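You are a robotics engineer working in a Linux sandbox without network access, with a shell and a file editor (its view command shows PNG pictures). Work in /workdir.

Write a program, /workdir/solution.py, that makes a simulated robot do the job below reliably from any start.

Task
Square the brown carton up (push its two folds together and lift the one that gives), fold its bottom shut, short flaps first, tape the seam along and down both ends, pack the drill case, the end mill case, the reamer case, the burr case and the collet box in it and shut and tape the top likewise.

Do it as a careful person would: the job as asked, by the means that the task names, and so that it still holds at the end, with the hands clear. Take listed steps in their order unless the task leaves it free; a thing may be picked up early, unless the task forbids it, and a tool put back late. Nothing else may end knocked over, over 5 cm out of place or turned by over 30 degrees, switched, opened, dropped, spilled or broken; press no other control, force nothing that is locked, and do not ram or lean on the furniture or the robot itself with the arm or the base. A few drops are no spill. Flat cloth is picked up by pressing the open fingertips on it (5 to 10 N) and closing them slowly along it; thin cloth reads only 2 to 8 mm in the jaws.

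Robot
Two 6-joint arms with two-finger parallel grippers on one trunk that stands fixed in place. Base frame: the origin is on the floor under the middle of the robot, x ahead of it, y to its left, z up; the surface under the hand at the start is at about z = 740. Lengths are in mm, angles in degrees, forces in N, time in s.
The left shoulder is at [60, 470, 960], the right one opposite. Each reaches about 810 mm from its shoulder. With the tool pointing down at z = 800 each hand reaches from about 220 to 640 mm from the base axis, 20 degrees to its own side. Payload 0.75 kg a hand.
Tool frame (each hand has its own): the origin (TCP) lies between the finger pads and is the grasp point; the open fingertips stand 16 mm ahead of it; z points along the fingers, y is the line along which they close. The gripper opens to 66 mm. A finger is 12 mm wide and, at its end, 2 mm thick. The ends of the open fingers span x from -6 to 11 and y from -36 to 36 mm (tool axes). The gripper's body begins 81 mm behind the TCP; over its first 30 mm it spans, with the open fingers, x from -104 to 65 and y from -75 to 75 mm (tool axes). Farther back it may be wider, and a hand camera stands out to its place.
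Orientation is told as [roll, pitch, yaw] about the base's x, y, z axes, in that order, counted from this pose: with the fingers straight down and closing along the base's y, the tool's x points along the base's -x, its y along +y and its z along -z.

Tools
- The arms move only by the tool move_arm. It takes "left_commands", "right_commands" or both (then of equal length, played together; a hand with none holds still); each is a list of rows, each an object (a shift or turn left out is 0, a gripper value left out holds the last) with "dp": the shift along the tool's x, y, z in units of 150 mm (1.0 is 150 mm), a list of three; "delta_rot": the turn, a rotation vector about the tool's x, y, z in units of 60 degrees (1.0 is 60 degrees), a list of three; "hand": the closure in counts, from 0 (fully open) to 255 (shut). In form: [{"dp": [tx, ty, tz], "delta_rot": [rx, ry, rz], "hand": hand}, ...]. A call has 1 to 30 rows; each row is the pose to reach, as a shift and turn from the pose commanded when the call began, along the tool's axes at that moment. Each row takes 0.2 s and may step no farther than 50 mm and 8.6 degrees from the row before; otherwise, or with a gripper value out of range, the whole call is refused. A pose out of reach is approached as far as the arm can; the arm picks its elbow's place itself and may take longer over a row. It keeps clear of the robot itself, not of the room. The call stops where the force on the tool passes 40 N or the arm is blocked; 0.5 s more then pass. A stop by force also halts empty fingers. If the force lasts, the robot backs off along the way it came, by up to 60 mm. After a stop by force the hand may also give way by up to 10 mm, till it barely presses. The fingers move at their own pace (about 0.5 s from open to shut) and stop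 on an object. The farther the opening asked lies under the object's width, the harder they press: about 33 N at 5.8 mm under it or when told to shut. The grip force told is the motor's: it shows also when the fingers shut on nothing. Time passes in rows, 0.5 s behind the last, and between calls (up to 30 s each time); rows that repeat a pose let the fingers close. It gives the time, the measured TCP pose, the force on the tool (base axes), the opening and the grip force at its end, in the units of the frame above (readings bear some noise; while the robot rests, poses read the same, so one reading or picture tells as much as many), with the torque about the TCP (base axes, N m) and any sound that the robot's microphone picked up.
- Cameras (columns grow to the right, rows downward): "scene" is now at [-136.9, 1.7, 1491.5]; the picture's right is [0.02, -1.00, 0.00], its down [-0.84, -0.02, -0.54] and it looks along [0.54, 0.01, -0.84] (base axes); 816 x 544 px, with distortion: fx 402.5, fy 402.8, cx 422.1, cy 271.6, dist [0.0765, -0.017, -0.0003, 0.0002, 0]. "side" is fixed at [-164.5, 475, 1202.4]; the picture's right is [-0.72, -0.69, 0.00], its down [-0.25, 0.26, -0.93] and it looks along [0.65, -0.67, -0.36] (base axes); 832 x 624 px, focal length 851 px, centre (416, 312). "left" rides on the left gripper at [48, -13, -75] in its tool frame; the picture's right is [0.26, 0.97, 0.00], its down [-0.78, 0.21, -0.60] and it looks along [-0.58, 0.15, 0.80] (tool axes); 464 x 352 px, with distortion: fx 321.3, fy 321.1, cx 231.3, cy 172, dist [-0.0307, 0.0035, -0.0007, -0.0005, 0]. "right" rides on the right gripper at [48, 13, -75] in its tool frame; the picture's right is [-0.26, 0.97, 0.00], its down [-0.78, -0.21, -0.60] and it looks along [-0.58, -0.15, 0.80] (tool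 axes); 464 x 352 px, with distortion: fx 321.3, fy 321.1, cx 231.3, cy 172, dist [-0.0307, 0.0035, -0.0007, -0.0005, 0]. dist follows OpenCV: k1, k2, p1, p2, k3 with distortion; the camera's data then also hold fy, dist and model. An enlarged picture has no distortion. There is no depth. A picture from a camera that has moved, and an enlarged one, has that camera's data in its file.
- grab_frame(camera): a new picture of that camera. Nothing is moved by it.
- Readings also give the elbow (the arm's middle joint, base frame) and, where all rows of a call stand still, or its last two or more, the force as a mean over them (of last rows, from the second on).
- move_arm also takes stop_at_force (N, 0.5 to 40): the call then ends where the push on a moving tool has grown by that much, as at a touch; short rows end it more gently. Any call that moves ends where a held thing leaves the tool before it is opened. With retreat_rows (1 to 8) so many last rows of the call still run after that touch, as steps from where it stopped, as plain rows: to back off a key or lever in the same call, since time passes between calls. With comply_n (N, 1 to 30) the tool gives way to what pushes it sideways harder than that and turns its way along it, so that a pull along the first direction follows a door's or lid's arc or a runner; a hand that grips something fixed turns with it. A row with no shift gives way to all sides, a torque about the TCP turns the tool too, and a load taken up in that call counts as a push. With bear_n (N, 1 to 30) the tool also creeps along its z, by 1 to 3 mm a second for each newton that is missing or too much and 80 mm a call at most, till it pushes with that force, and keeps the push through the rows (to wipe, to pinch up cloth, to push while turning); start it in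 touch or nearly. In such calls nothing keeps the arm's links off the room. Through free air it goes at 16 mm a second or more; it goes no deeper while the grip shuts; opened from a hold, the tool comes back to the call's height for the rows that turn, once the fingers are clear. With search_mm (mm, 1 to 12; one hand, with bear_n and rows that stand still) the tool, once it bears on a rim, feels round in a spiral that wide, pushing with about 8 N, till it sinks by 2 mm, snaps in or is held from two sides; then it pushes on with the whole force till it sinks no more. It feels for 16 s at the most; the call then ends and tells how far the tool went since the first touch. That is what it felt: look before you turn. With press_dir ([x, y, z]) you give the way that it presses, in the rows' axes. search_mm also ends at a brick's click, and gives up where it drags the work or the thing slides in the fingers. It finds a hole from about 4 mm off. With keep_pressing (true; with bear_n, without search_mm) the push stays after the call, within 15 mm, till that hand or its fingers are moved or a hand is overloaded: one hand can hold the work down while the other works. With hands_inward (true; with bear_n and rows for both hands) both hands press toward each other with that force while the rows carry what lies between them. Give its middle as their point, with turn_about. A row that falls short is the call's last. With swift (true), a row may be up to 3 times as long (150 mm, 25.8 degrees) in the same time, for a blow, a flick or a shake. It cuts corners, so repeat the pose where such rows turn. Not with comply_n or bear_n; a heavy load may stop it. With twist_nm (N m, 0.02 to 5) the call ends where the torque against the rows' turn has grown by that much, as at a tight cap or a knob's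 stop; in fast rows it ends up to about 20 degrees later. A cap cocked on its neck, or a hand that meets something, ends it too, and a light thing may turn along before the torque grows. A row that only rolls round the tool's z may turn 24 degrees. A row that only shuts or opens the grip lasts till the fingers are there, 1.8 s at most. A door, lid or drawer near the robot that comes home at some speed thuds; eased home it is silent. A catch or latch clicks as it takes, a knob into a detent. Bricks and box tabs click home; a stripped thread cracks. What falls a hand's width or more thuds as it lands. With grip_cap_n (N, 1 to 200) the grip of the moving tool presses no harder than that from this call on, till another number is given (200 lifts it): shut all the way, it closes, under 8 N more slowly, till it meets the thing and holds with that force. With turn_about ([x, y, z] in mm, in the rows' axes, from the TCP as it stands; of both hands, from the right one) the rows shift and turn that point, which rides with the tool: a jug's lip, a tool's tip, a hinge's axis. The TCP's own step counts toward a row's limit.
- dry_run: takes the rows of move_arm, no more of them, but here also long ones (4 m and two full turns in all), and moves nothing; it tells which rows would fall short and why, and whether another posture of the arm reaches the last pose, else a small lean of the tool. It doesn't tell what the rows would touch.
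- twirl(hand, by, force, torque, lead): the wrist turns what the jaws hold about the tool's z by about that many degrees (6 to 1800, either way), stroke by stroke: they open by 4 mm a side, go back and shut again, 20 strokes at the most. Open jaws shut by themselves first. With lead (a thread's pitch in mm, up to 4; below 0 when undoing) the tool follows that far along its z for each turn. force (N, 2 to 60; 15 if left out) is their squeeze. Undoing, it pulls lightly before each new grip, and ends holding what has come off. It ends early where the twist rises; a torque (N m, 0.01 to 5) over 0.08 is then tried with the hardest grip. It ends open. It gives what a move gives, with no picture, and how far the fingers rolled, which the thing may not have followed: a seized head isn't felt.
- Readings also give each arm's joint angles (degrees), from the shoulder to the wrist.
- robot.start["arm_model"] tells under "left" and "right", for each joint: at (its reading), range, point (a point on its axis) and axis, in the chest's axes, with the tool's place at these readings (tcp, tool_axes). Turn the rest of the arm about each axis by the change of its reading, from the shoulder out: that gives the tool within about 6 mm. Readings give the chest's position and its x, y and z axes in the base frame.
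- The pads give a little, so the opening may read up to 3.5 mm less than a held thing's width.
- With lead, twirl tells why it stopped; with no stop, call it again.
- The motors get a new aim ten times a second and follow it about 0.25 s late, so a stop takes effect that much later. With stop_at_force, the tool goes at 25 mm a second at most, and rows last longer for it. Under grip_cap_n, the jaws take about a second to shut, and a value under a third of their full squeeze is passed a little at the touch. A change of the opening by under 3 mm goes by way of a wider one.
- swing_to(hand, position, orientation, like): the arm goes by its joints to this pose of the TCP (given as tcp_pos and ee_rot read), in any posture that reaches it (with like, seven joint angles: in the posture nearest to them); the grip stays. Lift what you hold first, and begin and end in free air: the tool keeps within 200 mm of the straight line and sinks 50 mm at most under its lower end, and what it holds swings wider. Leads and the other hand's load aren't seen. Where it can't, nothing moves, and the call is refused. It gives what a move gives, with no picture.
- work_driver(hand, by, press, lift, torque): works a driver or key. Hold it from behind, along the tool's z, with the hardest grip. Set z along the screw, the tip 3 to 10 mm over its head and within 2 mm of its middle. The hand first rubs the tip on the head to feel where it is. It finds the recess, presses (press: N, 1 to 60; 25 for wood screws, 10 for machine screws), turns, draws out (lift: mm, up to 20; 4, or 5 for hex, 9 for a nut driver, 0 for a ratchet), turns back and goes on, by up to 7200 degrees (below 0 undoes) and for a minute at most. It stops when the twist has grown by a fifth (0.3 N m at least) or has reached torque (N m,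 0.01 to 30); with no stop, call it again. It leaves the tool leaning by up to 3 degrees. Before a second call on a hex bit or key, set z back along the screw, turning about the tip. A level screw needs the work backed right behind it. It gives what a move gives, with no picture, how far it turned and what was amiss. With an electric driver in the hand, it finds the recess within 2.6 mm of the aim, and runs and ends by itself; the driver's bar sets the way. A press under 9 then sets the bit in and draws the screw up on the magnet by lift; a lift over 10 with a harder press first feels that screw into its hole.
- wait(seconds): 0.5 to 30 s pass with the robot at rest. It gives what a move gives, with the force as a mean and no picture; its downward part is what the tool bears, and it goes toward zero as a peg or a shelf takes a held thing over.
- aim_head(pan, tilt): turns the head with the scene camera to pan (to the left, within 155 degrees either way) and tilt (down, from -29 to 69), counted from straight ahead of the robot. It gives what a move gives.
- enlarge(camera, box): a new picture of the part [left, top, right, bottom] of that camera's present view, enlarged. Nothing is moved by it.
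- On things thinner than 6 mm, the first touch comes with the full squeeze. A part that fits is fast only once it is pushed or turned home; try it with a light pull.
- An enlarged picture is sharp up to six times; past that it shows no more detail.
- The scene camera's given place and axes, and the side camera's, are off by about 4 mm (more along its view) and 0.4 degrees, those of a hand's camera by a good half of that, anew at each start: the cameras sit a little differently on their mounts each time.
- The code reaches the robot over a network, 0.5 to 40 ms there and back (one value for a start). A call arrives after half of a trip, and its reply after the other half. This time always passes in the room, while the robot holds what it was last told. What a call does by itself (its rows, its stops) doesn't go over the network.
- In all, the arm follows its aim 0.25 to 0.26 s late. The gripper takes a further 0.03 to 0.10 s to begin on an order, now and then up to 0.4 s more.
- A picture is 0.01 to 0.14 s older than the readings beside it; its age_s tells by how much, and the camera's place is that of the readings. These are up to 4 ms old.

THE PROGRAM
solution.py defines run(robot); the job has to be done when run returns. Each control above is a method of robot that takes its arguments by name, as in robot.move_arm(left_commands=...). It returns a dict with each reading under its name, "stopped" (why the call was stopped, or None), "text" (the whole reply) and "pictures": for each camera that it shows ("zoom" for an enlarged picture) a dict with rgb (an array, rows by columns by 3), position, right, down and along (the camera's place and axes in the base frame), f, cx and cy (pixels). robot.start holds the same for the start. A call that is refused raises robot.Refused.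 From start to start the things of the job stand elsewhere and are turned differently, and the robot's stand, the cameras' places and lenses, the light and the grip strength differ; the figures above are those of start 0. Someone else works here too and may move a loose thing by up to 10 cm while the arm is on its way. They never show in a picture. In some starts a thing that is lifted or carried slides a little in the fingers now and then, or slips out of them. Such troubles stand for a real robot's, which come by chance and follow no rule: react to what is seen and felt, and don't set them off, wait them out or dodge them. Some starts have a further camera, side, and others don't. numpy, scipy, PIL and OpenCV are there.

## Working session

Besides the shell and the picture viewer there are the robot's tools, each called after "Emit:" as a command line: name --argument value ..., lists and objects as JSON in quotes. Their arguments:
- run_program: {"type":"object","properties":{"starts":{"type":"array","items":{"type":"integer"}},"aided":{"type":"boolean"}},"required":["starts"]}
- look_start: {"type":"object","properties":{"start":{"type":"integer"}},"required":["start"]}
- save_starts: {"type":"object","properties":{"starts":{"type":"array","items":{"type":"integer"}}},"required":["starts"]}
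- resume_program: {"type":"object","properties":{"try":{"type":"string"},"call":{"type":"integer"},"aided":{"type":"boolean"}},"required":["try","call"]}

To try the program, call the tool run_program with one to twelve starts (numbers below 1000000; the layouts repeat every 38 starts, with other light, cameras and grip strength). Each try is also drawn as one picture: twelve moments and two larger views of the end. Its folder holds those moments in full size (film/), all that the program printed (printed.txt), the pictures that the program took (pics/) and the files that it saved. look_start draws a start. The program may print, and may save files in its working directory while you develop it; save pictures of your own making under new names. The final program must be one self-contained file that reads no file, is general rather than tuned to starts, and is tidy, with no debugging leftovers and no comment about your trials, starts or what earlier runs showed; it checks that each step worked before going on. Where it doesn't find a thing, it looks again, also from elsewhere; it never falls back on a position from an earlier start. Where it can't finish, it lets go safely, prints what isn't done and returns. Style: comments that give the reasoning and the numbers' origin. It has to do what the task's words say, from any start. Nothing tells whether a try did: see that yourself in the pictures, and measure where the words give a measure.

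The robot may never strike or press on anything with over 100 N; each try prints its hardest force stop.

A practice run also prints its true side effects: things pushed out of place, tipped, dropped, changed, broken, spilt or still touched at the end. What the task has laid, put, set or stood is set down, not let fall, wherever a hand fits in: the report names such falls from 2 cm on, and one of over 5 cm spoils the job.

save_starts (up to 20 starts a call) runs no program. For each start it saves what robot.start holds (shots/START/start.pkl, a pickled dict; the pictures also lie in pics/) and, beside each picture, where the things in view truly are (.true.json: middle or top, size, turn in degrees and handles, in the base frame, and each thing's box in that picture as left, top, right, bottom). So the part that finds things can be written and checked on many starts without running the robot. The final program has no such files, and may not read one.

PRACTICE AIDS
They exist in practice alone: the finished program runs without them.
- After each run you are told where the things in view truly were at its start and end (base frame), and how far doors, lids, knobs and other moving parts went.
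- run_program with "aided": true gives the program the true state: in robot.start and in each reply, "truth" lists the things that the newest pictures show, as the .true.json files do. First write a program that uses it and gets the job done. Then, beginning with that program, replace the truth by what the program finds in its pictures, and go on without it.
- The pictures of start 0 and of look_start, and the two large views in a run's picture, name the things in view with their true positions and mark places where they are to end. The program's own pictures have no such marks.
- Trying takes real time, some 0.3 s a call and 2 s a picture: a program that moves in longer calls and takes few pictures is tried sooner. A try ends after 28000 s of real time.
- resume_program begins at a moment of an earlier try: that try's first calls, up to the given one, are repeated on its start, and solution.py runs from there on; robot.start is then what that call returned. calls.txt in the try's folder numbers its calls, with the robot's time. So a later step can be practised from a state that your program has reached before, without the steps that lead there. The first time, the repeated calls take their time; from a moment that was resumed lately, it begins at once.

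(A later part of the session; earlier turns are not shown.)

```bash
cd /workdir; sed -n 1,520p src/g_job.py
```

```text
# ---------------------------------------------------------------------------------------------
# The job

def moved(before, after, limit=12):
    """Whether two sightings (x, y, yaw, ...) differ by more than sightings do."""
    return np.hypot(*np.subtract(after[:2], before[:2])) > limit or abs(wrap(after[2] - before[2])) > 8


class Job:
    """Each step begins with a look and ends with a check, so that it can be tried again."""

    def __init__(self, robot):
        self.motion = Motion(robot)
        self.eyes = Eyes(self.motion)
        self.layout = self.flat = self.drag = self.lying = self.carton = self.gun = None
        self.grip = None                    # how the right hand holds the gun
        self.taped = False                  # a strip is laid, and has yet to be checked
        self.held = None                    # the case in a hand, the hand, and the path it came by
        self.sunk = NONE                    # how far under its plan that hand found the table
        self.upset = set()                  # cases that may not lie label up any more

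    # Looking

    def find(self, name, near, view):
        """A case that a hand has lost or missed may lie on any side, and then look like the gun's handle."""
        gun = [placed(solid, self.gun, GUN_HEIGHT) for solid, _ in GUN_PARTS]
        return find_case(view, name, vec(*near[:2], TABLE), (0, 90, 180) if name in self.upset else (0,), gun)

    def look_at_case(self, name, near=vec(460, 80, 0), width=800):
        return self.eyes.search(name, partial(self.find, name, near), vec(*near[:2], TABLE), width)

    def look_from_above(self, name):
        """The carton may hide a case from the head, but not from a hand that looks past it."""
        for hand, pose in self.layout.lookouts(name):
            self.motion.travel({hand: postures(hand, pose)[0][0]}, {hand: 66})
            seen = self.find(name, self.layout.cases[name], self.eyes.hand_view(hand))
            self.motion.rest(hand)
            if seen is not None:
                return seen
        return None

    def locate(self, name):
        """Look for a case where it was, from above, and all over the table."""
        place = self.layout.cases[name]
        seen = self.find(name, place, self.eyes.view(vec(*place[:2], TABLE), 450))
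        seen = self.look_from_above(name) if seen is None else seen
        self.layout.cases[name] = self.look_at_case(name, place) if seen is None else seen

    def look_at_gun(self, near, width=550, rolls=(0,)):
        return self.eyes.search('tape gun', partial(find_gun, rolls=rolls), vec(*near[:2], GUN_HEIGHT), width)

    def look_for(self, find, guess, height):
        return self.eyes.search('carton', lambda view: find(view, self.eyes.card(view), guess),
                                vec(*guess[:2], height), 560)

    def look_at_flat(self):
        self.flat = self.look_for(find_flat_again, self.flat, TABLE)
        return self.flat

    def look_at_lying(self):
        self.lying = self.look_for(find_lying, self.lying, TABLE + SHORT / 2)
        return self.lying

    def look(self, **expected):
        self.carton = self.look_for(find_standing, self.carton._replace(**expected), self.carton.height - 40)
        return self.carton

    def approach(self, look, route, jaws):
        """Bring the hands to the start of a route over a thing. It may have been moved meanwhile,
        so look again from there; the first, unhindered look counts if the two agree."""
        found = look()
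        for _ in range(3):
            self.motion.begin(route(found), jaws)
            if not moved(found, look()):
                return found
            self.motion.rest(*HANDS)
            found = look()
        raise Trouble('the work does not stay in its place')

    def survey(self):
        motion, eyes = self.motion, self.eyes
        motion.glide({hand: [motion.folded(hand), REST[hand]] for hand in HANDS})
        eyes.calibrate()
        self.flat = eyes.search('flat carton', find_flat, vec(420, -270, TABLE), 800)
        self.gun = self.look_at_gun(vec(480, -570), 750)
        cases = {name: self.look_at_case(name) for name in CASES}
        table = eyes.map_table([placed(block(size * Z / 2, size), cases[name]) for name, (_, size) in CASES.items()]
                               + [placed(block(*part), self.gun, GUN_HEIGHT) for part in GUN_SHAPE]
                               + [placed(SHEET, self.flat)])
        deck = PLATE._replace(half=PLATE.half + 10)     # the robot keeps its own distance from it
        fixed = [deck] + gun_boxes(self.gun) + table.behind()
        self.drag = plan_drag(self.flat, fixed)
        self.layout = Layout(table, fixed, traffic(self.drag, self.gun), cases)

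    # The cases

    def aim_at(self, name, hand, grasp, height):
        """Bring the open hand over a case; its camera has the last look, from a little behind."""
        motion, cases, opening = self.motion, self.layout.cases, CASES[name][1][1] + 16
        place, obstacles = cases[name], self.layout.obstacles(name)
        pose = on_table(name, grasp, place)
        _, raised, top = lifting(hand, pose, height)
        hovers = [shifted(lifting(hand, pose, up)[-1], -back * heading(place[2] + grasp.turn))
                  for up, back in ((80, 45), (100, 25), (80, 10), (60, 0))]
        hover = max(hovers, key=lambda option: min(12, *(
            ease(hand, passed, opening, obstacles) for passed in blend(top, option, 6) + blend(option, raised, 3))))
        motion.travel({hand: postures(hand, top)[0][0]}, {hand: opening})
        motion.move(hand, hover)
        motion.trim(hand)
        seen = self.find(name, place, self.eyes.hand_view(hand))
        if seen is None:
            motion.move(hand, top)
            motion.rest(hand)
            self.locate(name)
            seen = cases[name]
            motion.travel({hand: postures(hand, top)[0][0]})
        turn = wrap(seen[2] - place[2], 360 / len(grasps(name, packing=True)))
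        cases[name] = vec(*seen[:2], place[2] + turn, seen[3])
        if moved(place, cases[name], 20):
            raise Trouble(f'the {name} has been moved')

    def pick(self, name, hand, grasp, height):
        """Take a case and lift it. The cases are so low that the fingers first feel for the table."""
        motion = self.motion
        self.aim_at(name, hand, grasp, height)
        path = lifting(hand, on_table(name, grasp, self.layout.cases[name]), height)
        motion.move(hand, path[1])
        motion.settle(hand)
        upset, self.upset = self.upset, self.upset | {name}
        gap = hand_points(path[0], motion.opening(hand))[:, 2].min() - TABLE
        motion.move(hand, shifted(path[0], -gap * Z), shifted(path[0], -(gap + 3) * Z)._replace(push=-3 * Z), step=10)
        self.sunk = (path[0].p[2] - gap - motion.pose(hand).p[2]) * Z
        if self.sunk[2] < -13:
            raise Trouble(f'the fingers came down on something, not beside the {name}')
        path = [shifted(pose, -self.sunk) for pose in path]
        motion.move(hand, path[0])
        motion.grip({hand: 0}, grip_cap_n=200)
        self.check_held(name, hand)
        self.held = name, hand, path
        motion.move(hand, *path[1:], step=20)
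        self.check_held(name, hand)
        self.upset = upset

    def check_held(self, name, hand):
        if not -6 < self.motion.opening(hand) - CASES[name][1][1] < 5:
            raise Trouble(f'the {name} is not squarely in the jaws ({self.motion.opening(hand)} mm)')

    def carry(self, name, hand, grasp, pose):
        """Take a case over the other things, but no higher, in case it slips."""
        motion, layout = self.motion, self.layout
        obstacles = [layer(layout.carry - 40)] + layout.obstacles(name)
        motion.glide({hand: carrying(hand, motion.arms[hand].q, postures(hand, pose)[0][0],
                                     np.vstack([BODY, load_points(name, grasp)]), obstacles)})

    def lower(self, hand, path, leeway=15):
        """From the first pose of a path, go on till what is held bears on what is under it, which
        may be `leeway` before the path's end."""
        motion = self.motion
        motion.trim(hand)
        motion.move(hand, *path[1:-1], step=15)
        motion.settle(hand)
        motion.move(hand, path[-1]._replace(push=-1.5 * Z), step=6)
        if motion.lag(hand)[2] < -leeway:
            raise Trouble(f'the {hand} hand is caught on something above its place')

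    def let_go(self, hand, path, opening):
        self.motion.grip({hand: self.motion.opening(hand) + opening + 1})
        self.held = None
        self.motion.move(hand, *path[-2::-1], step=20)
        self.motion.rest(hand)

    def set_down(self, path):
        """Put the held case on the table. It may have slid by the 30 mm that the fingers cover."""
        hand = self.held[1]
        self.lower(hand, path, 35)
        self.let_go(hand, path, 16)

    def draw(self, hand, path):
        """Move a thing under the fingertips."""
        motion = self.motion
        motion.travel({hand: postures(hand, path[0])[0][0]}, {hand: 0})
        motion.move(hand, path[1], step=15)
        motion.settle(hand)
        motion.move(hand, *path[2:], step=8)
        motion.rest(hand)

    def draw_case(self, name, plan):
        """Tells whether there was a way to."""
        if plan:
            self.upset.add(name)
            self.draw(*plan)
            self.locate(name)
        return bool(plan)

    def lay_flat(self, name):
        """Find a case, and tip it over if it stands on a narrow side."""
        layout, (_, width, height) = self.layout, CASES[name][1]
        self.locate(name)
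        for _ in range(3):
            if layout.cases[name][3] != 90 or abs(width - height) < 5:
                return
            self.draw_case(name, layout.toppling(name))
        raise Trouble(f'the {name} stands on its edge')

    def improve(self, names):
        """Put the first of these cases that allows it in a better place, or else draw one nearer."""
        layout = self.layout
        for name in names:
            if move := layout.parking(name):
                hand, grasp, place = move
                self.pick(name, hand, grasp, layout.carry)
                path = lifting(hand, shifted(on_table(name, grasp, place), -self.sunk), layout.carry)[::-1]
                self.carry(name, hand, grasp, path[0])
                self.set_down(path)
                layout.cases[name] = np.append(place, 0)
                layout.parked.add(name)
                self.locate(name)
                return True
        return any(not layout.all_holds(name) and self.draw_case(name, layout.drawing_near(name)) for name in names)

    def clear_table(self):
        layout = self.layout
        layout.carton = [Box(vec(*self.flat[:2], TABLE), rot(Z, self.flat[2]), vec(175, 123, 12))]
        for name in CASES:
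            self.lay_flat(name)
        for _ in range(3 * len(CASES)):
            if not self.improve(layout.to_move()):
                break
        for name in filter(layout.in_the_way, CASES):
            raise Trouble(f'there is no room to move the {name} out of the way')

    def is_packed(self, name):
        return shows_inside(self.eyes.view(self.carton.rim, 400), self.carton, name)

    def pack(self, name):
        carton, layout = self.look(), self.layout
        layout.carton, layout.carry = carton_boxes(carton), 190
        if not self.is_packed(name):        # it may have slipped from the fingers over the carton
            self.lay_flat(name)
            for _ in range(3):
                if layout.packing(name, layout.cases[name], carton)[0] > 0 or not self.improve([name]):
                    break
            room, hand, grasp = layout.packing(name, layout.cases[name], carton)
            if room < -6:
                raise Trouble(f'the {name} cannot be taken from where it lies')
            self.pick(name, hand, grasp, 190)
            carton = self.carton if moved(carton, self.look()) else carton
            path = [shifted(in_carton(name, grasp, carton, *how), -self.sunk)
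                    for how in ((175, 0), (60, 0.8), (30, 1), (0, 1))]
            self.carry(name, hand, grasp, path[0])
            self.lower(hand, path)
            self.let_go(hand, path, 8)
            if not self.is_packed(name):
                raise Trouble(f'the {name} does not show in the carton')
            if SLOTS[name].rest + CASES[name][1][2] > 60:
                self.centre(name, hand, path)
        del layout.cases[name]

    def centre(self, name, hand, path):
        """The short flaps' ends pass a case that stands this high by only 5 mm a side. So it is
        taken again where the hand left it, if need be, and set over; by a little less than it is
        off, since part of that was the joints' friction."""
        motion, carton = self.motion, self.look()
        off = off_middle(self.eyes.view(carton.rim, 400), carton, name)
        if 3 < abs(off) < 10:
            better = [shifted(pose, -0.75 * off * carton.along) for pose in path]
            motion.travel({hand: postures(hand, path[0])[0][0]}, {hand: 66})
            self.lower(hand, path)
            motion.grip({hand: 0}, grip_cap_n=200)
            motion.move(hand, shifted(path[-1], 8 * Z), shifted(better[-1], 8 * Z),
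                        better[-1]._replace(push=-1.5 * Z), step=3)
            self.let_go(hand, better, 8)

    # The carton

    def drag_flat(self):
        """Drag the flat carton under the open right fingertips, pressed on with 6 N. It follows
        only 60 % of their turn, so a large one is overdone, and made before it goes on its way."""
        motion, via, end = self.motion, self.drag[1], self.drag[-1]

        def places(start):
            start = vec(*start[:2], wrap(start[2] + 90) - 90)
            turn = end[2] - start[2]
            overdone = vec(*via[:2], start[2] + np.clip(1.4 * turn, -70, 70))
            return stirred(start, via, end if abs(turn) < 16 else overdone)

        way = places(self.approach(self.look_at_flat, lambda start: {
            RIGHT: [pressing_flat(start, 70)] + [pressing_flat(place) for place in places(start)]}, {RIGHT: 66}))
        motion.move(RIGHT, pressing_flat(way[0], 15))
        motion.settle(RIGHT)
        motion.move(RIGHT, *(pressing_flat(place, push=6) for place in way), step=8, turn=2)
        motion.move(RIGHT, pressing_flat(way[-1]), pressing_flat(way[-1], 70))
        motion.rest(RIGHT)
        self.flat = self.eyes.search('flat carton', find_flat, vec(*way[-1][:2], TABLE), 600)

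    def place_flat(self):
        self.look_at_flat()
        for _ in range(6):
            if not moved(self.drag[-1], self.flat, 20):
                return
            self.drag_flat()
        raise Trouble('the flat carton does not follow the fingers')

    def start_fold(self, place, height):
        """Push the folds together and lift the right one; tells whether it gave, and if not lays
        the carton down again. The flat carton's creases lie only 3 mm off the line of the push,
        so the fold gives only to 22 N from a fingertip 3 to 9 mm over the table, which is felt
        for first. By 35 degrees, a fold that gives has brought the hands 16 mm closer."""
        motion, way = self.motion, heading(place[2])
        motion.both(beside_folds(place, 20))
        motion.settle(*HANDS)
        motion.both(beside_folds(place, 0, 3), step=5)
        level = tip_of(motion.pose(RIGHT))[2] + height
        for ahead, share in ((0, 1), (3, 0.8), (3, 0.7), (3, 0.6)):
            rise = level - tip_of(motion.pose(RIGHT))[2]
            motion.lift(RIGHT, share * rise * Z - ahead * way)
        offset = (motion.goal(RIGHT).p - squaring(place, 2)[1].p)[2] * Z

        def push(*steps):
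            pairs = [squaring(place, *how) for how in steps]
            motion.both(*((left, right._replace(p=right.p + offset)) for left, right in pairs), step=8)
            return np.linalg.norm(tip_of(motion.pose(LEFT)) - tip_of(motion.pose(RIGHT)))

        if push((2, 0), (2, 6), (2, 20), (4, 22)) - push((10, 20), (20, 13), (35, 8)) > 7:
            return True
        push((15, 8), (2, 4), (2, 0))
        motion.both(beside_folds(place, 8), beside_folds(place, 20))
        return False

    def square_up(self):
        """Lift the fold that gives, and take the carton as far past square as it springs back."""
        motion = self.motion
        self.place_flat()
        place = self.approach(self.look_at_flat, lambda place: by_hand(
            [beside_folds(place, 80)] + [squaring(place, angle) for angle in (2, 35, 65, 95)]), {LEFT: 0, RIGHT: 0})
        way = heading(place[2])
        if not any(self.start_fold(place, height) for height in (6.5, 8, 5)):
            raise Trouble('the fold did not give')
        motion.both(*(squaring(place, *how) for how in ((50, 6), (65, 5), (80, 4), (95, 3))), step=8)
        # From here the right fingertips' friction holds the carton, and the left make way.
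        motion.move(RIGHT, squaring(place, 98, inward=8)[1])
        motion.move(LEFT, *(shifted(motion.goal(LEFT), up * Z - back * way) for back, up in ((30, 15), (150, 165))))
        motion.move(RIGHT, *(squaring(place, angle, inward=inward)[1] for angle, inward in (
            (106, 6), (114, 4.5), (122, 3), (130, 1), (136, 1), (125, 1), (112, 1), (100, 1), (92, -2))), step=10)
        motion.move(RIGHT, *(shifted(motion.goal(RIGHT), 20 * Z + back * way) for back in (0, 50)), step=10)
        motion.rest(*HANDS)
        self.lying = vec(*(vec(*place[:2], 0) - 80 * way)[:2], place[2], 3)
        if abs(self.look_at_lying()[3]) > 25:
            raise Trouble('the carton has not stayed square')

    def stand_up(self):
        """Turn the carton onto its top flaps, so that its bottom is uppermost."""
        motion, high, push = self.motion, vec(*FOLDING[:2], TABLE + 165), 6.5

        def route(lying):
            middle, yaw = lying_middle(lying), lying[2] + 180
            way = [standing_up(middle + 120 * Z, yaw, 0, gap=70), standing_up(middle, yaw, 0, gap=25),
                   standing_up(middle, yaw, 0), standing_up(middle, yaw, 0, push)]
            way += [standing_up(middle + k * (high - middle), yaw, roll, push)
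                    for k, roll in ((0.3, 5), (0.6, 15), (1, 45))]
            return way + [standing_up(high, yaw + k * wrap(FOLDING.yaw - yaw), 45 + 45 * k, push)
                          for k in (0.25, 0.5, 0.75, 1)]

        if self.carton is None:             # else an earlier attempt got it that far
            way = route(self.approach(self.look_at_lying, lambda lying: by_hand(route(lying)), {LEFT: 60, RIGHT: 0}))
            motion.both(way[1])
            motion.settle(*HANDS)
            motion.both(*way[2:4], step=8)
            motion.both(*way[4:], step=12, turn=4)
            self.carton, middle = FOLDING, FOLDING.rim - 50 * Z
            motion.both(*(standing_up(middle, FOLDING.yaw, 90, *how) for how in ((push, 0), (0, 3), (0, 16))), step=8)
            left, right = standing_up(middle + 168 * Z, FOLDING.yaw, 90, gap=45)
            motion.both((tip_at(tip_of(left), rot(FOLDING.across, -35) @ left.R), right))
            motion.rest(*HANDS)
        view = self.eyes.view(self.carton.rim - 40 * Z, 560)
        if (lying := find_unturned(view, self.eyes.card(view), self.carton)) is not None:
            self.carton, self.lying = None, lying
            raise Trouble('the carton has not turned with the hands')
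        self.look()

    def fold_short_flaps(self):
        """Bend the short flaps in, press them down inside, and pinch each till it stands 19 degrees
        from its wall. The crease springs back by 59 degrees from there, and a short flap that stays
        5 degrees up would jam the long ones with its edges. At the top the cases stop the flaps at
        33 degrees, so they are held for a minute, in which the creases yield by some degrees more."""
        motion = self.motion
        carton = self.approach(self.look, lambda carton: by_hand(short_flaps(carton)), {LEFT: 56, RIGHT: 56})
        way = short_flaps(carton)
        motion.both(way[1], step=15)
        motion.settle(*HANDS)
        motion.both(*way[2:], step=8)
        for _ in range(2):
            depths = {hand: carton.height - 3 - tip_of(motion.pose(hand))[2] for hand in HANDS}
            if min(depths.values()) < 24:       # a flap that lands on the collet box stops them at 20
                raise Trouble('a short flap did not go down inside')
            motion.pinch({hand: 3.5 + depth * sin(19) / cos(19) for hand, depth in depths.items()}, 15)
        for seconds in (30, 30) if carton.height == UPRIGHT else (1,):
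            motion.call('wait', seconds=seconds)
        motion.pinch({LEFT: 56, RIGHT: 56}, 200)
        motion.both(*([short_flap(carton, hand, *how) for hand in HANDS] for how in ((40, 0), (25, 55), (-25, 85))),
                    step=15)
        motion.rest(*HANDS)
        if min(self.look(flaps=(90, 90) + carton.flaps[2:]).flaps[:2]) < 70:
            raise Trouble('a short flap has not stayed down')

    def fold_long_flaps(self):
        """Bend both long flaps in at once; the left hand then keeps them down alone."""
        motion = self.motion

        def first(carton):
            return min(0, min(carton.flaps[2:]) - 25) if min(carton.flaps[2:]) < -20 else 0

        def route(carton):
            near = long_flaps(carton, first(carton), gap=20, beyond=40)
            return ([[shifted(pose, 50 * Z) for pose in near], near,
                     long_flaps(carton, first(carton), gap=20 if first(carton) == 0 else 5)]
                    + [long_flaps(carton, angle) for angle in (0, 45, 90)] + [long_flaps(carton, 90, roll=0)])

        carton = self.carton = self.approach(self.look, lambda carton: by_hand(route(carton)), {LEFT: 60, RIGHT: 0})
        motion.both(*route(carton)[1:3], step=30 if first(carton) == 0 else 15)
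        if first(carton) == 0:              # else the hands have just risen, and their lag will reverse
            motion.settle(*HANDS)
        pushes = motion.bend(partial(long_flaps, carton), np.arange(90, first(carton), -10)[::-1], vec(4, 4))
        motion.move(LEFT, *(long_flaps(carton, 90, pushes + 3, roll=roll)[0] for roll in (-40, -20, 0)), turn=4)
        motion.lift(RIGHT, 80 * Z + 40 * carton.across)
        motion.rest(RIGHT)
        carton = self.look(flaps=(90,) * 4)
        far, near = (tip_of(motion.pose(LEFT), side) - carton.rim for side in (31, -31))
        if far[2] + near[2] > 28 or min(-far @ carton.across, near @ carton.across) < 8:
            raise Trouble('the left fingers do not keep both long flaps down')
        if taping_margin(carton) < 0:
            raise Trouble('the carton has slid out of the gun\'s reach')

    # The tape gun

    def round_gun(self):
        """What the gun has to keep clear of."""
        cases = [case_box(name, place) for name, place in self.layout.cases.items()]
        return [PLATE] + cases + self.layout.table.behind() + carton_boxes(self.carton)

    def take_handle(self, pose):
        motion = self.motion
        motion.move(RIGHT, shifted(pose, 40 * Z))
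        motion.settle(RIGHT)
        motion.move(RIGHT, pose, step=10)
        motion.grip({RIGHT: 0}, grip_cap_n=200)
        if not 17 < motion.opening(RIGHT) < 28:
            raise Trouble(f'the gun\'s handle is not squarely in the jaws ({motion.opening(RIGHT)} mm)')

    def leave_handle(self):
        motion = self.motion
        motion.grip({RIGHT: 50})
        self.grip = None
        motion.lift(RIGHT, 30 * Z - 50 * motion.goal(RIGHT).R[:, 2])
        motion.rest(RIGHT)

    def lay_gun_back(self, up):
        """Lift the gun along a path by its handle's end, and lay it on its plate in its place."""
        motion, arm, down = self.motion, self.motion.arms[RIGHT], laying_gun(self.gun)
        motion.travel({RIGHT: postures(RIGHT, up[0])[0][0]}, {RIGHT: 50})
        motion.trim(RIGHT)
        self.take_handle(up[1])
        arm.load = GUN_WEIGHT, NONE
        motion.move(RIGHT, *up[2:], step=12)
        motion.glide({RIGHT: [postures(RIGHT, down[0])[0][0]]})
        motion.move(RIGHT, *down[1:-1], step=12)
        arm.load = 0.0, NONE
        motion.move(RIGHT, down[-1], step=5)
        self.leave_handle()

    def restore_gun(self):
        """See that the gun lies on its plate near its place; it may have slipped from the fingers."""
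        for _ in range(6):
            place = self.look_at_gun(self.gun, 900, GUN_LIES)
            if place[3] == 0 and np.hypot(*(place - self.gun)[:2]) < 40 and abs(wrap(place[2] - self.gun[2])) < 20:
                return
            place = self.look_at_gun(place, 550, GUN_LIES)
            if up := abs(place[3]) != 90 and hanging_gun(place, self.round_gun()):
                self.lay_gun_back(up)
            elif plan := drawing_gun(place, self.round_gun()):
                self.draw(*plan)
            else:
                break
        raise Trouble('the tape gun cannot be brought back to its place')

    def fetch_gun(self):
        motion = self.motion
        pose = on_gun(self.approach(lambda: self.look_at_gun(self.gun), lambda place: {
            RIGHT: [shifted(on_gun(place), height * Z) for height in (110, 0)]}, {RIGHT: 50}))
        self.take_handle(pose)
        self.grip = gun_grip(50)
        motion.arms[RIGHT].load = GUN_WEIGHT, self.grip.R.T @ vec(80, 10, 0)
        motion.move(RIGHT, shifted(pose, 40 * Z), step=8)
        motion.move(RIGHT, shifted(pose, 110 * Z))

    def carry_gun(self, pose):
        motion, arm, end = self.motion, self.motion.arms[RIGHT], postures(RIGHT, pose)[0][0]
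        if arm.guessed or arm.q[4] < 0:
            return motion.travel({RIGHT: end})
        points = (GUN_POINTS - self.grip.p) @ self.grip.R
        motion.glide({RIGHT: carrying(RIGHT, arm.q, end, points, [layer(25)] + self.round_gun())})

    def roller(self):
        """Where the gun's roller is: along the seam, and over the rim."""
        pose = self.motion.pose(RIGHT)
        point = pose.p + pose.R @ self.grip.R.T @ (ROLLER - self.grip.p) - self.carton.rim
        return point @ self.carton.along, point[2]

    def roll(self, *way, step=6):
        self.motion.move(RIGHT, *(gunning(self.carton, self.grip, *how) for how in way), step=step, turn=3)

    def look_at_grip(self):
        motion = self.motion
        pose = motion.pose(RIGHT)
        grip = find_grip(self.eyes.view(pose.p - 40 * Z, 500), pose, self.grip)
        if grip is None or not 17 < motion.opening(RIGHT) < 28:
            raise Trouble('the gun is not squarely in the hand')
        self.grip = grip
```

```bash
cd /workdir; sed -n 520,780p src/g_job.py; cat dev/harness.py; cat dev/n.sh
```

```text
        self.grip = grip

    def steady_carton(self):
        """The left fingertips press on the far long flap, beside the gun's way."""
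        motion, carton = self.motion, self.carton
        press = tip_at(carton.rim + 10 * carton.along - 55 * carton.across + 2 * Z,
                       leaning(-heading(carton.yaw - 55), 40, -90))
        motion.lift(LEFT, 30 * Z + 10 * carton.along)
        motion.move(LEFT, shifted(press, 35 * Z), jaw=0)
        motion.move(LEFT, press, press._replace(push=-12 * Z), step=10)

    def roll_up(self):
        """Press the tape on 58 mm down the right end, and roll up and over the edge. Wrist and jaws
        have 20 mm of play at the roller, and the handle may have slid in them, so each push is
        counted from where the roller is felt to bear. The tape sticks from about 4 N on."""
        self.roll(BEFORE_END, step=20)
        self.look_at_grip()
        self.roll((-145, -55, 282), step=20)
        self.motion.settle(RIGHT)
        self.roll((-135, -58, 282), (-116, -58, 282), (-116, -58, 282, (7, 0)))
        wall = self.roller()[0]
        self.roll((wall, -58, 282, (6, 0)), (wall, -30, 282, (6, 2)))
        self.motion.heard = ''
        self.roll((wall, -16, 282, (6, 2)), step=3)
        wall = self.roller()[0]
        for level in range(-12, 40, 2):
            self.roll((wall, level, 282, (5, 1)))
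            ahead = self.roller()[0] - wall
            if ahead > 3:
                break
        else:
            raise Trouble('the roller did not come to the first edge')
        # The roller's middle is now about as far over the rim as it is ahead of the wall. The push
        # is eased, or the soft arm would make it leap too far for the tape.
        self.roll((wall, level, 282, (2, 1)), step=3)
        for top in level - min(ahead, 14) + vec(12, 17, 22):
            self.roll((wall, top + 5, 281, (2, 0)), (wall + 8, top, 280, (2, -7)), (wall + 15, top, 279, (3, -7)),
                      step=3)
            if self.roller()[0] > wall + 14:
                return self.roll((-20, self.roller()[1], 276, (3, -7)))
        raise Trouble('the roller did not get over the first edge')

    def roll_down(self):
        """Tilt the gun, feel for the far edge, and roll down the left end. The roller, of radius
        14 mm, would climb back unless it is wholly over the edge before it bears on the end. The
        tape snaps at a gap of 40 mm, but also, harmlessly, where it meets another strip down an
        end. Tells whether it stayed whole from edge to edge."""
        for along, tilt in ((20, 262), (40, 240), (55, 222), (65, 208)):
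            self.roll((along, self.roller()[1], tilt, (3, -7)))
        level = self.roller()[1]
        for along in range(69, 140, 4):
            self.roll((along, level + 3, 208, (3, -8)))
            if self.roller()[1] < level - 8:
                break
        else:
            raise Trouble('the roller did not drop over the far edge')
        for down in range(1, 40, 4):
            if self.roller()[1] < level - 22:
                break
            self.roll((along, level - down, 208, (3, -8)))
        for _ in range(2):
            self.roll((self.roller()[0], level - 25, 208, (-7, 0)), step=3)
        whole = 'snap' not in self.motion.heard
        self.roll((self.roller()[0], level - 54, 208, (-7, -2)), step=3)
        return whole and self.roller()[1] < level - 30

    def cut_tape(self):
        """Tilted and drawn away, the gun cuts the tape. It then goes back over the carton."""
        along, height = self.roller()
        self.roll((along + 10, height, 222), (along + 45, height + 5, 250))
        self.roll((150, 60, 255), (0, 60, 275), (-120, 32, 280), step=20)

    def tape(self):
        """Once the tape holds the flaps, the left hand leaves the seam. A strip that has a gap
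        gets another on top."""
        motion = self.motion
        self.carry_gun(gunning(self.carton, self.grip, *BEFORE_END))
        for strip in range(3):
            self.roll_up()
            if strip == 0:
                self.steady_carton()
            whole = self.roll_down()
            self.cut_tape()
            if whole:
                motion.lift(LEFT, 40 * Z)
                motion.rest(LEFT)
                return
        raise Trouble('the tape did not run in one piece')

    def return_gun(self):
        motion, pose = self.motion, on_gun(self.gun)
        self.carry_gun(shifted(pose, 110 * Z))
        motion.move(RIGHT, shifted(pose, 40 * Z))
        motion.settle(RIGHT)
        motion.move(RIGHT, shifted(pose, 12 * Z), step=5)
        motion.arms[RIGHT].load = 0.0, NONE
        motion.move(RIGHT, pose, step=3)
        self.leave_handle()

    def check_tape(self):
        """The right end faces away from the head, so the right hand looks at it."""
        motion, carton = self.motion, self.look()
        if min(carton.flaps[2:]) < 80 or not shows_tape(self.eyes.view(carton.rim, 400), carton, 1):
            raise Trouble('the tape does not run along the seam and down its left end')
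        poses = [tip_at(carton.sides[1][0] - 80 * way + 45 * Z, leaning(way, 30))
                 for way in (heading(carton.yaw - turn) for turn in range(15, 41, 5))]
        motion.begin({RIGHT: [max(poses, key=lambda pose: min(postures(RIGHT, pose)[1], 25))]}, {RIGHT: 66})
        view = self.eyes.hand_view(RIGHT)
        motion.rest(RIGHT)
        if not shows_tape(view, carton, -1):
            raise Trouble('the tape does not run down the right end')

    def seal(self, place):
        self.restore_gun()
        if not self.taped:
            carton = self.look()
            if moved(place, carton, 25) or abs(carton.skew) > 8 or taping_margin(carton) < 0:
                self.set_straight(place)
            if max(self.carton.flaps[2:]) < 25:     # else the long flaps cover the short ones
                self.fold_short_flaps()
            self.fold_long_flaps()
            self.fetch_gun()
            self.tape()
            self.taped = True
            self.return_gun()
            self.restore_gun()
        self.taped = False
        self.check_tape()

    def turn_over(self):
        """Turn the carton onto its taped bottom, at the place for packing."""
        motion, high = self.motion, vec(*(FOLDING.rim + PACKING.rim)[:2] / 2, TABLE + 175)

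        def route(carton):
            middle, yaw = carton.rim - DEPTH / 2 * Z, carton.yaw
            way = [turning_over(middle + 120 * Z, yaw, 180, gap=60), turning_over(middle, yaw, 180, gap=25),
                   turning_over(middle, yaw, 180), turning_over(middle, yaw, 180, 10),
                   turning_over(vec(*middle[:2], high[2]), yaw, 180, 10)]
            way += [turning_over(high, np.interp(roll, [120, 180], [PACKING.yaw, yaw]), roll, 10)
                    for roll in range(160, -1, -20)]
            return way + [turning_over(PACKING.rim - 8 * Z, PACKING.yaw, 0, 10)]

        if self.carton.height == ON_FLAPS:  # else an earlier attempt got it that far
            way = route(self.approach(self.look, lambda carton: by_hand(route(carton)), {LEFT: 60, RIGHT: 0}))
            motion.both(way[1])
            motion.settle(*HANDS)
            motion.both(*way[2:4], step=8)
            motion.both(*way[4:], step=12, turn=4)
            self.carton = PACKING
            self.leave(PACKING.rim - DEPTH / 2 * Z, PACKING.yaw)
        self.look(flaps=(0,) * 4)

    def leave(self, middle, yaw):
        """Let go of the upright carton. The left hand rises as it backs off, for the deck behind it."""
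        motion = self.motion
        motion.both(turning_over(middle, yaw, 0, 10), step=6)
        motion.both(*(turning_over(middle + up * Z, yaw, 0, gap=gap) for up, gap in ((4, 3), (6, 12), (20, 22))),
                    step=8)
        motion.both(turning_over(middle + 180 * Z, yaw, 0, gap=45))
        motion.rest(*HANDS)

    def spread_long_flaps(self):
        """Bend the long flaps outward, so that a hand fits in. Each hand pushes the harder the
        more it trails, which keeps the two in balance and the carton in its place."""
        motion = self.motion

        def route(carton):
            return ([spreading(carton, 0, gap=10, beyond=beyond) for beyond in (53, 0)]
                    + [spreading(carton, angle) for angle in range(0, 121, 15)])

        carton = self.approach(self.look, lambda carton: by_hand(route(carton)), {LEFT: 0, RIGHT: 64})
        motion.both(route(carton)[1])
        motion.bend(partial(spreading, carton), range(10, 116, 15), vec(4, 4))
        motion.call('wait', seconds=3)
        motion.both(*(spreading(carton, angle, gap=5) for angle in (100, 80, 60)),
                    spreading(carton, 30, gap=10, beyond=73), step=12)
        motion.rest(*HANDS)
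        if max(self.look(flaps=PACKING.flaps).flaps[2:]) > -35:
            raise Trouble('the long flaps have not stayed spread')

    def set_straight(self, goal):
        """Slide the carton between the hands to a place for folding. The two left fingertips
        also bring the short wall square to the line of the push. They hold it 35 mm under the
        rim, which keeps the left gripper over the robot's deck. The left hand comes down flatter
        than its forearm, since the wrist is singular where the two are in line."""
        motion = self.motion

        def route(carton):
            middle, yaw = carton.rim - 35 * Z, carton.yaw
            way = [holding(middle + 160 * Z, yaw, 0, 15, gap=50), turning_over(middle, yaw, 0, gap=25),
                   turning_over(middle, yaw, 0), turning_over(middle, yaw, 0, 10)]
            return way + [turning_over(middle + k * (goal.rim - carton.rim), yaw + k * (goal.yaw - yaw), 0, 10)
                          for k in (0.25, 0.5, 0.75, 1)]

        way = route(self.approach(self.look, lambda carton: by_hand(route(carton)), {LEFT: 60, RIGHT: 0}))
        motion.both(way[1])
        motion.settle(*HANDS)
        motion.both(*way[2:], step=8, turn=3)
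        self.carton = self.carton._replace(x=goal.x, y=goal.y, yaw=goal.yaw, skew=0)
        self.leave(goal.rim - 35 * Z, goal.yaw)
        if moved(goal, self.look(), 25) or abs(self.carton.skew) > 10:
            raise Trouble('the carton does not stand square in its place')

    # The whole

    def withdraw(self):
        """After a trouble: lay what is held back where it came from, and take the hands away."""
        motion = self.motion
        if motion.opening(RIGHT) < 10:
            self.grip = None
        if not self.grip:
            motion.arms[RIGHT].load = 0.0, NONE
        if self.held:
            self.upset.add(self.held[0])
            self.held = self.held if motion.opening(self.held[1]) > 10 else None
        for hand in (RIGHT, LEFT):
            loaded = hand == RIGHT and self.grip or self.held and hand == self.held[1]
            if not loaded and 4 < motion.opening(hand) < 50:
                motion.pinch({hand: motion.opening(hand) + 15}, 200)
            motion.back_out(hand)
        if self.grip:
            self.return_gun()
        if self.held:
            _, hand, path = self.held
            motion.travel({hand: postures(hand, path[-1])[0][0]})
            self.set_down(path[::-1])

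    def attempt(self, words, step, *arguments):
        """Try a step up to six times; tells whether it worked."""
        for _ in range(6):
            try:
                step(*arguments)
                return True
            except Trouble as trouble:
                print(f'Trying to {words}: {trouble}.')
            for _ in range(3):
                try:
                    self.withdraw()
                    break
                except Trouble as trouble:
                    print(f'Withdrawing: {trouble}.')
            else:
                break
        return False

    def steps(self):
        return [('look over the table', self.survey), ('make room', self.clear_table),
                ('square the carton up', self.square_up),
                ('stand it bottom up', self.stand_up), ('fold and tape its bottom', self.seal, FOLDING),
                ('turn it over', self.turn_over), ('spread its flaps', self.spread_long_flaps),
                *((f'pack the {name}', self.pack, name) for name in CASES),
                ('fold and tape its top', self.seal, CLOSING)]


def run(robot):
    job = Job(robot)
    steps = job.steps()
    while steps and job.attempt(*steps[0]):
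        del steps[0]
    print('Not done: ' + '; '.join(step[0] for step in steps) + '.' if steps else 'The carton is packed and sealed.')
"""dev only: logs truth, counts calls, saves checkpoints"""
import glob,sys,os,pickle,contextlib,traceback,time; sys.path.insert(0,'/workdir/dev')
import sol
from sol import *
np.set_printoptions(precision=1,suppress=True,linewidth=220)
class Spy:
    def __init__(s,robot,n=0,start=None):
        s.r=robot; s.n=n; s.start=start or robot.start; s.Refused=robot.Refused; s.now={}; s.truth={}; s.clock=0; s.watch=None; s.pics=[]; s.q=None
    def __getattr__(s,name):
        def f(**k):
            s.n+=1; r=getattr(s.r,name)(**k); s.clock=r.get('clock',s.clock)
            if r.get('truth') and r.get('pictures'):
                t=r['truth']; s.now={x['name']:x for x in (t['things'] if isinstance(t,dict) else t)}; s.truth.update(s.now)
            if 'left_tcp_pos' in r: s.q={h:np.delete(r[h+'_joint angles'],2) for h in HANDS}
            if name=='enlarge': s.pics.append((s.n,{a:b for a,b in r['pictures']['zoom'].items() if a!='rgb'},dict(s.now),s.q))
            odd=[l for l in r['text'].split('\n') if 'heard' in l or 'reach' in l]
            if r.get('stopped') or any(set(l.replace(',','').split())-{'heard:','rip'} for l in odd): print(f'  [{s.n}] NOTE',' | '.join(odd)[:120],r.get('stopped') and r['stopped'][:100])
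            if name=='move_arm' and s.watch: s.watch(r)
            return r
        return f
def angles(T):
    o={k.replace('brown carton ',''):v['now'] for k,v in T.items() if 'now' in v}; c=T.get('brown carton',{})
    return f"T {c.get('centre')} {c.get('yaw')} {c.get('tilt')} "+' '.join(''.join(w[0] for w in k.split())+'=%g'%v for k,v in sorted(o.items()))
def boxpose(now):
    T={k.replace('brown carton','').strip():v for k,v in now.items() if k.startswith('brown')}
    th=[T[k]['now'] for k in ('left wall','right wall') if k in T]+[180-T[k]['now'] for k in ('back wall',) if k in T]
    th=th[0] if th else 90; d=vec(cos(th),0,sin(th)); e=vec(-sin(th),0,cos(th))
    W={'front':-75*d-2*Z,'back':75*d+2*Z,'left':-100*X+2*e,'right':100*X-2*e}; P=[];Q=[]
    for k,v in T.items():
        w=k.split()
        if k=='': P.append(W['front']);Q.append(v['centre'])
        elif w[-1]=='wall': P.append(W[w[0]]);Q.append(v['centre'])
        elif w[-1]=='flap': P.append(W[w[0]]+Y*(48 if w[0] in('front','back') else 45)*(1 if w[1]=='top' else -1));Q.append(v['pivot'])
    if len(P)<3: return None
    P=np.array(P,float);Q=np.array(Q,float); R=Rotation.align_vectors(Q-Q.mean(0),P-P.mean(0))[0].as_matrix()
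    return Q.mean(0)-R@P.mean(0),R,th
def logged(fn):
    def run(robot):
        with open('log.txt','w',buffering=1) as f, contextlib.redirect_stdout(f):
            spy=Spy(robot)
            try: fn(spy)
            except Exception: traceback.print_exc(file=f)
            pickle.dump(spy.pics,open('pics.pkl','wb'))
    return run
def report(spy,job,tag):
    v=job.eyes.view(vec(420,-60,800),620); b=boxpose(spy.now); print(f'== [{spy.n}] {tag} t={spy.clock:.0f} cpu={time.process_time():.0f} heard',job.motion.heard[-60:]); job.motion.heard=''
    print('   ',angles(spy.now)[2:]); 
    if b: print('    true',b[0],'yaw %.1f'%azimuth(b[1][:,0]),'up',b[1][:,1],'th',b[2],'| seen',np.array([*job.carton[:5],*job.carton.flaps]) if job.carton else job.lying if job.lying is not None else job.flat)
def save(spy,job,i):
    r=job.motion.robot; job.motion.robot=None; pickle.dump((spy.n,i,job,spy.truth),open(f'ck{i}.pkl','wb')); job.motion.robot=r
def staged(resume=None,last=99,hook=None,tries=2):
    @logged
    def run(spy):
        i=0
        if resume:
            spy.n,i,job,spy.truth=pickle.load(open(glob.glob('/workdir/runs/'+resume)[0],'rb')); job.motion.robot=spy; i+=1; [a.__dict__.setdefault('guessed',True) for a in job.motion.arms.values()]
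        else: job=Job(spy)
        if hook: hook(spy,job)
        notes(spy,job,tries)
        for i,(words,*step) in list(enumerate(job.steps()))[i:last+1]:
            if not job.attempt(words,*step): report(spy,job,'FAILED'); return
            report(spy,job,f'{i} {words}'); save(spy,job,i)
    return run
def peek(spy,job,tag='',width=450):
    c=job.carton; m=job.motion; job.eyes.view(c.rim,width); b=boxpose(spy.now); F=lambda v:vec(v@c.along,v@c.across,v[2])
    A=angles(spy.now).split(); A=[a for a in A if '=' in a and 'w=' not in a]
    print(f'[{spy.n}] {tag}',' '.join(A),'box',b and F(b[0]-c.rim+48*Z),b and '%.0f'%wrap(azimuth(b[1][:,0])-c.yaw,180),b and '%.0f'%np.degrees(np.arccos(min(1,abs(b[1][2,1])))),'lag',*[F(m.lag(h)) for h in HANDS],'F',*['%.0f'%np.linalg.norm(m.goal(h).push[:3]) for h in HANDS])
def stepwise(spy,job,when=lambda k:k.get('step',30)<=8):
    m=job.motion; follow=Motion.follow
    def f(self,paths,**k):
        if not when(k): return follow(self,paths,**k)
        for row in zip(*paths.values()): follow(self,{h:[p] for h,p in zip(paths,row)},**k); peek(spy,job)
    Motion.follow=f
def truegun(spy,job):
    g=spy.now.get('blue tape gun')
    if not g: return None
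    P=job.motion.pose(RIGHT); G=P.R@job.grip.R.T; C=vec(*g['centre'])
    a=unit(G@vec(-93,-17.5,0)); d=unit(vec(*g['handles'][0])-C); return C,Rotation.from_rotvec(np.cross(a,d)).as_matrix()@G
def gunlog(spy,job):
    roll=Job.roll
    def f(self,*way,**k):
        roll(self,*way,**k); c=self.carton; self.eyes.view(c.rim+way[-1][0]*c.along+60*Z,420); t=truegun(spy,job); F=lambda v:vec(v@c.along,v@c.across,v[2])
        A=' '.join(a for a in angles(spy.now).split() if 'f=' in a); b=boxpose(spy.now)
        print(f'[{spy.n}]',np.array(way[-1][:3],float),'read',np.array(self.roller()),'true',t and F(t[0]+t[1]@ROLLER-c.rim),'w',self.motion.opening(RIGHT),'box',b and F(b[0]-c.rim+48*Z))
    Job.roll=f

def griplog(spy,job):
    g=Motion.grip
    def f(self,jaws,**k):
        g(self,jaws,**k)
        if len(jaws)==2: peek(spy,job,'grip %s read %s'%(np.array(list(jaws.values())),[self.opening(h) for h in HANDS]))
    Motion.grip=f

class Enough(Exception): pass
def notes(spy,job,tries):
    """log sub-steps and troubles; give up after `tries` troubles in one step"""
    def wrapm(name):
        g=getattr(Job,name)
        if hasattr(g,'plain'): g=g.plain
        def f(self,*a):
            r=g(self,*a)
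            if name=='roll_down': print(f'  [{spy.n}] strip whole',r)
            elif name=='pick': print(f'  [{spy.n}] picked',a[0],a[1],tuple(np.round(a[2])),self.layout.cases[a[0]],'true',spy.truth.get(a[0],{}).get('centre'),'w',self.motion.opening(a[1]),'sunk %.1f'%self.sunk[2])
            elif name=='centre': print(f'  [{spy.n}] centred; off %.1f'%off_middle(self.eyes.view(self.carton.rim,400),self.carton,a[0]),spy.now.get(a[0],{}).get('centre'),spy.now.get(a[0],{}).get('tilt'))
            elif name=='draw': print(f'  [{spy.n}] DRAWN',a[0],tip_of(a[1][2]),tip_of(a[1][3]))
            elif name=='look_from_above': print(f'  [{spy.n}] ABOVE',a[0],r)
            elif name=='start_fold': print(f'  [{spy.n}] fold gave',r,a[1])
            elif name=='look_at_grip': print(f'  [{spy.n}] grip',self.grip.p,'%.0f'%np.degrees(np.arctan2(self.grip.R[0,2],-self.grip.R[2,2])))
            else: self.eyes.view(self.carton.rim,500); print(f'  [{spy.n}] {name}',angles(spy.now)[2:],'m%.0f'%taping_margin(self.carton))
            return r
        f.plain=g; setattr(Job,name,f)
    for n in ('fold_short_flaps','fold_long_flaps','roll_down','pick','look_at_grip','start_fold','centre','draw','look_from_above'): wrapm(n)
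    w=getattr(Job.withdraw,'plain',Job.withdraw); at=getattr(Job.attempt,'plain',Job.attempt); count=[0]
    def withdraw(self):
        report(spy,self,'TROUBLE') if self.eyes.white is not None else None
        count[0]+=1
        if count[0]>tries: raise Enough
        w(self)
    def attempt(self,words,step,*a):
        count[0]=0
        def traced(*a):
            try: step(*a)
            except Trouble:
                print('  at',' > '.join(f'{f.name}:{f.lineno}' for f in traceback.extract_tb(sys.exc_info()[2])[1:6])); raise
        try: return at(self,words,traced,*a)
        except Enough: return False
    withdraw.plain=w; attempt.plain=at; Job.withdraw=withdraw; Job.attempt=attempt
def sqlog(spy,job):
    m=job.motion; follow=Motion.follow
    def f(self,paths,**k):
        if k.get('step',30)>10: return follow(self,paths,**k)
        for row in zip(*paths.values()):
            follow(self,{h:[p] for h,p in zip(paths,row)},**k); job.eyes.view(vec(*job.flat[:2],780),620); b=boxpose(spy.now); c=spy.now.get('brown carton',{})
            print(f'[{spy.n}] th',b and b[2],'front',c.get('centre'),c.get('yaw'),c.get('tilt'),'tips',*[tip_of(m.pose(h)) for h in HANDS],'lag',*[m.lag(h) for h in HANDS],'F',*[np.array(m.reading[h+'_ft_force']) for h in HANDS],'%.0f'%np.linalg.norm(m.goal(RIGHT).push[:3]))
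    Motion.follow=f
def thlog(spy,job,limit=12):
    m=job.motion; follow=Motion.follow
    def f(self,paths,**k):
        if k.get('step',30)>limit: return follow(self,paths,**k)
        for row in zip(*paths.values()):
            follow(self,{h:[p] for h,p in zip(paths,row)},**k); job.eyes.view(vec(400,-130,820),620); b=boxpose(spy.now)
            if not b: print(f'[{spy.n}] none'); continue
            L=lambda p:(p-b[0])@b[1]
            print(f'[{spy.n}] t={spy.clock:.0f} th',b[2],'mid',b[0],'up',b[1][:,1],'tips in box',*[L(tip_of(m.pose(h))) for h in HANDS],'lag',*[m.lag(h) for h in HANDS],'%.0f'%np.linalg.norm(m.goal(RIGHT).push[:3]))
    Motion.follow=f

def longlog(spy,job):
    g=Job.fold_long_flaps
    def f(self):
        old=Motion.follow; stepwise(spy,job,lambda k:True)
        try: g(self)
        finally: Motion.follow=old
    Job.fold_long_flaps=f
def hooks(*hs): return lambda spy,job:[h(spy,job) for h in hs]
def within(name,when=lambda k:k.get('step',30)<=8,stop=False):
    def hook(spy,job):
        g=getattr(Job,name)
        def f(self,*a):
            old=Motion.follow; stepwise(spy,job,when)
            try: g(self,*a)
            finally: Motion.follow=old
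            if stop: report(spy,job,'STOP'); raise Enough
        setattr(Job,name,f)
    return hook

def before(name,tag):
    """save a checkpoint when Job.name is entered"""
    def hook(spy,job):
        g=getattr(Job,name)
        def f(self,*a):
            r=job.motion.robot; job.motion.robot=None; pickle.dump((spy.n,job,spy.truth),open(f'{tag}.pkl','wb')); job.motion.robot=r; print(f'[{spy.n}] saved {tag}')
            return g(self,*a)
        setattr(Job,name,f)
    return hook
def within_ck(path,fn,hook=None):
    @logged
    def run(spy):
        spy.n,job,spy.truth=pickle.load(open(glob.glob('/workdir/runs/'+path)[0],'rb')); job.motion.robot=spy
        if hook: hook(spy,job)
        notes(spy,job,0)
        try: fn(job)
        except Trouble: traceback.print_exc(file=sys.stdout)
        except Enough: pass
        report(spy,job,'END')
    return run

def gl2(spy,job):
    roll=getattr(Job.roll,'plain',Job.roll); last=[vec(0,0)]
    def f(self,*way,**k):
        h=self.motion.heard; self.motion.heard=''; roll(self,*way,**k); hd=self.motion.heard; self.motion.heard=h+hd
        c=self.carton; w=way[-1]; r=np.array(self.roller()); F=lambda v:vec(v@c.along,v@c.across,v[2]); extra=''
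        if len(w)>3 and np.linalg.norm(r-last[0])>9 and not (w[2]==208 and 70<r[0]<100 and abs(r[1]-last[0][1])<4):
            last[0]=r; self.eyes.view(c.rim+w[0]*c.along+40*Z,380); t=truegun(spy,job); b=boxpose(spy.now)
            extra=f"true {t and F(t[0]+t[1]@ROLLER-c.rim)} {t and round(np.degrees(np.arctan2(t[1][2,0],t[1][:,0]@c.along))%360)} box {b and F(b[0]-c.rim+48*Z)[:2]}"
        print(f'    [{spy.n}] roll',np.array([*w[:3],*(w[3] if len(w)>3 else ())],float).round().astype(int),'read',r,extra,'w',self.motion.opening(RIGHT),hd.replace('heard:',''))
    f.plain=roll; Job.roll=f

def creep(spy,job):
    def fold(self):
        motion = self.motion
        def show(tag):
            self.eyes.view(self.carton.rim,450); print(f'[{spy.n}] t={spy.clock:.0f}',tag,' '.join(a for a in angles(spy.now).split() if a[:3] in('ltf','rtf')),[motion.opening(h) for h in HANDS],[round(self.carton.height - 3 - tip_of(motion.pose(h))[2],1) for h in HANDS])
        carton = self.approach(self.look, lambda carton: by_hand(short_flaps(carton)), {LEFT: 56, RIGHT: 56})
        way = short_flaps(carton)
        motion.both(way[1], step=15)
        motion.settle(*HANDS)
        motion.both(*way[2:], step=8)
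        for force,secs in ((15,1),(15,25),(15,1),(30,1)):
            motion.both(way[-1],step=8); show('down')
            for _ in range(2):
                depths = {hand: carton.height - 3 - tip_of(motion.pose(hand))[2] for hand in HANDS}
                motion.pinch({hand: 3.5 + depth * sin(19) / cos(19) for hand, depth in depths.items()}, force)
            show('pinched'); motion.call('wait', seconds=secs); show('held %d %d'%(force,secs))
            motion.pinch({LEFT: 56, RIGHT: 56}, 200)
            motion.both([short_flap(carton, hand, 40, 0) for hand in HANDS],[short_flap(carton, hand, 45, 25) for hand in HANDS],step=15); show('free'); motion.call('wait', seconds=10); show('free+10')
            motion.both([short_flap(carton, hand, 48, -15,(0,3)) for hand in HANDS],step=8)
        raise Enough
    Job.fold_short_flaps=fold

def skewslot(d):
    def hook(spy,job): sol.SLOTS['collet box']=sol.SLOTS['collet box']._replace(along=d)
    return hook

def toplog(spy,job):
    g=Job.fold_long_flaps
    def f(self):
        old=Motion.follow
        if self.carton.height==UPRIGHT: stepwise(spy,job,lambda k:True)
        try: g(self)
        finally: Motion.follow=old
    Job.fold_long_flaps=f

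def calllog(spy,job):
    """peek after each call of the top long fold, without splitting calls"""
    g=Job.fold_long_flaps
    def f(self):
        if self.carton.height!=UPRIGHT: return g(self)
        old=Motion.follow; m=job.motion
        def follow(s,paths,**k):
            old(s,paths,**k); c=job.carton; job.eyes.view(c.rim,450); b=boxpose(spy.now); F=lambda v:vec(v@c.along,v@c.across,v[2])
            A=[a for a in angles(spy.now).split() if a[:3] in('ftf','btf','ltf','rtf')]
            print(f'[{spy.n}]',' '.join(A),'box',b and F(b[0]-c.rim+48*Z)[:2],b and '%.0f'%wrap(azimuth(b[1][:,0])-c.yaw,180),'tips',F(tip_of(m.pose(LEFT),31)-c.rim).round(),F(tip_of(m.pose(RIGHT))-c.rim).round(),'lag',*[F(m.lag(h)).round() for h in HANDS],'F',*['%.1f'%np.linalg.norm(m.goal(h).push[:3]) for h in HANDS])
        Motion.follow=follow
        try: g(self)
        finally: Motion.follow=old
    Job.fold_long_flaps=f
def stopat(name):
    def hook(spy,job):
        def f(self,*a): report(spy,job,'STOP'); raise Enough
        setattr(Job,name,f)
    return hook
def foldlog(spy,job):
    g=Job.start_fold
    def sf(self,place,*a):
        m=job.motion; follow=Motion.follow
        def f(s,paths,**k):
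            for row in zip(*paths.values()):
                follow(s,{h:[p] for h,p in zip(paths,row)},**k); job.eyes.view(vec(*job.flat[:2],780),620); b=boxpose(spy.now)
                if np.linalg.norm(m.goal(RIGHT).push[:3])>15:
                    for h in HANDS: job.eyes.view(tip_of(m.pose(h)),200)
                L=lambda p:(p-b[0])@b[1] if b else p
                print(f'[{spy.n}] th',b and b[2],b and b[0],b and '%.0f'%azimuth(b[1][:,0]),'tips',*[np.r_[L(tip_of(m.pose(h)))[:2],tip_of(m.pose(h))[2]-TABLE] for h in HANDS],'lag',*[m.lag(h) for h in HANDS],'F',*[np.array(m.reading[h+'_ft_force']).round().astype(int) for h in HANDS],'%.0f'%np.linalg.norm(m.goal(RIGHT).push[:3]))
        Motion.follow=f
        try: return g(self,place,*a)
        finally: Motion.follow=follow
    Job.start_fold=sf
for d in ../runs/$1_start*; do echo "## $(basename $d) $(grep -A2 '3 stand it bottom' $d/log.txt | grep -o 'th [0-9.]*' | cut -c1-8) $(grep 'fold_long_flaps' $d/log.txt | grep -v ' at ' | awk '{printf "%s %s; ", $6,$NF}') $(grep '^==' $d/log.txt | tail -1 | cut -c1-50)"; grep -h "^Trying\|^Withdr\|  at \|ABOVE\|DRAWN\|gave False\|whole False\|thud\|Traceback\|Error" $d/log.txt | cut -c1-${2:-150}; done
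```

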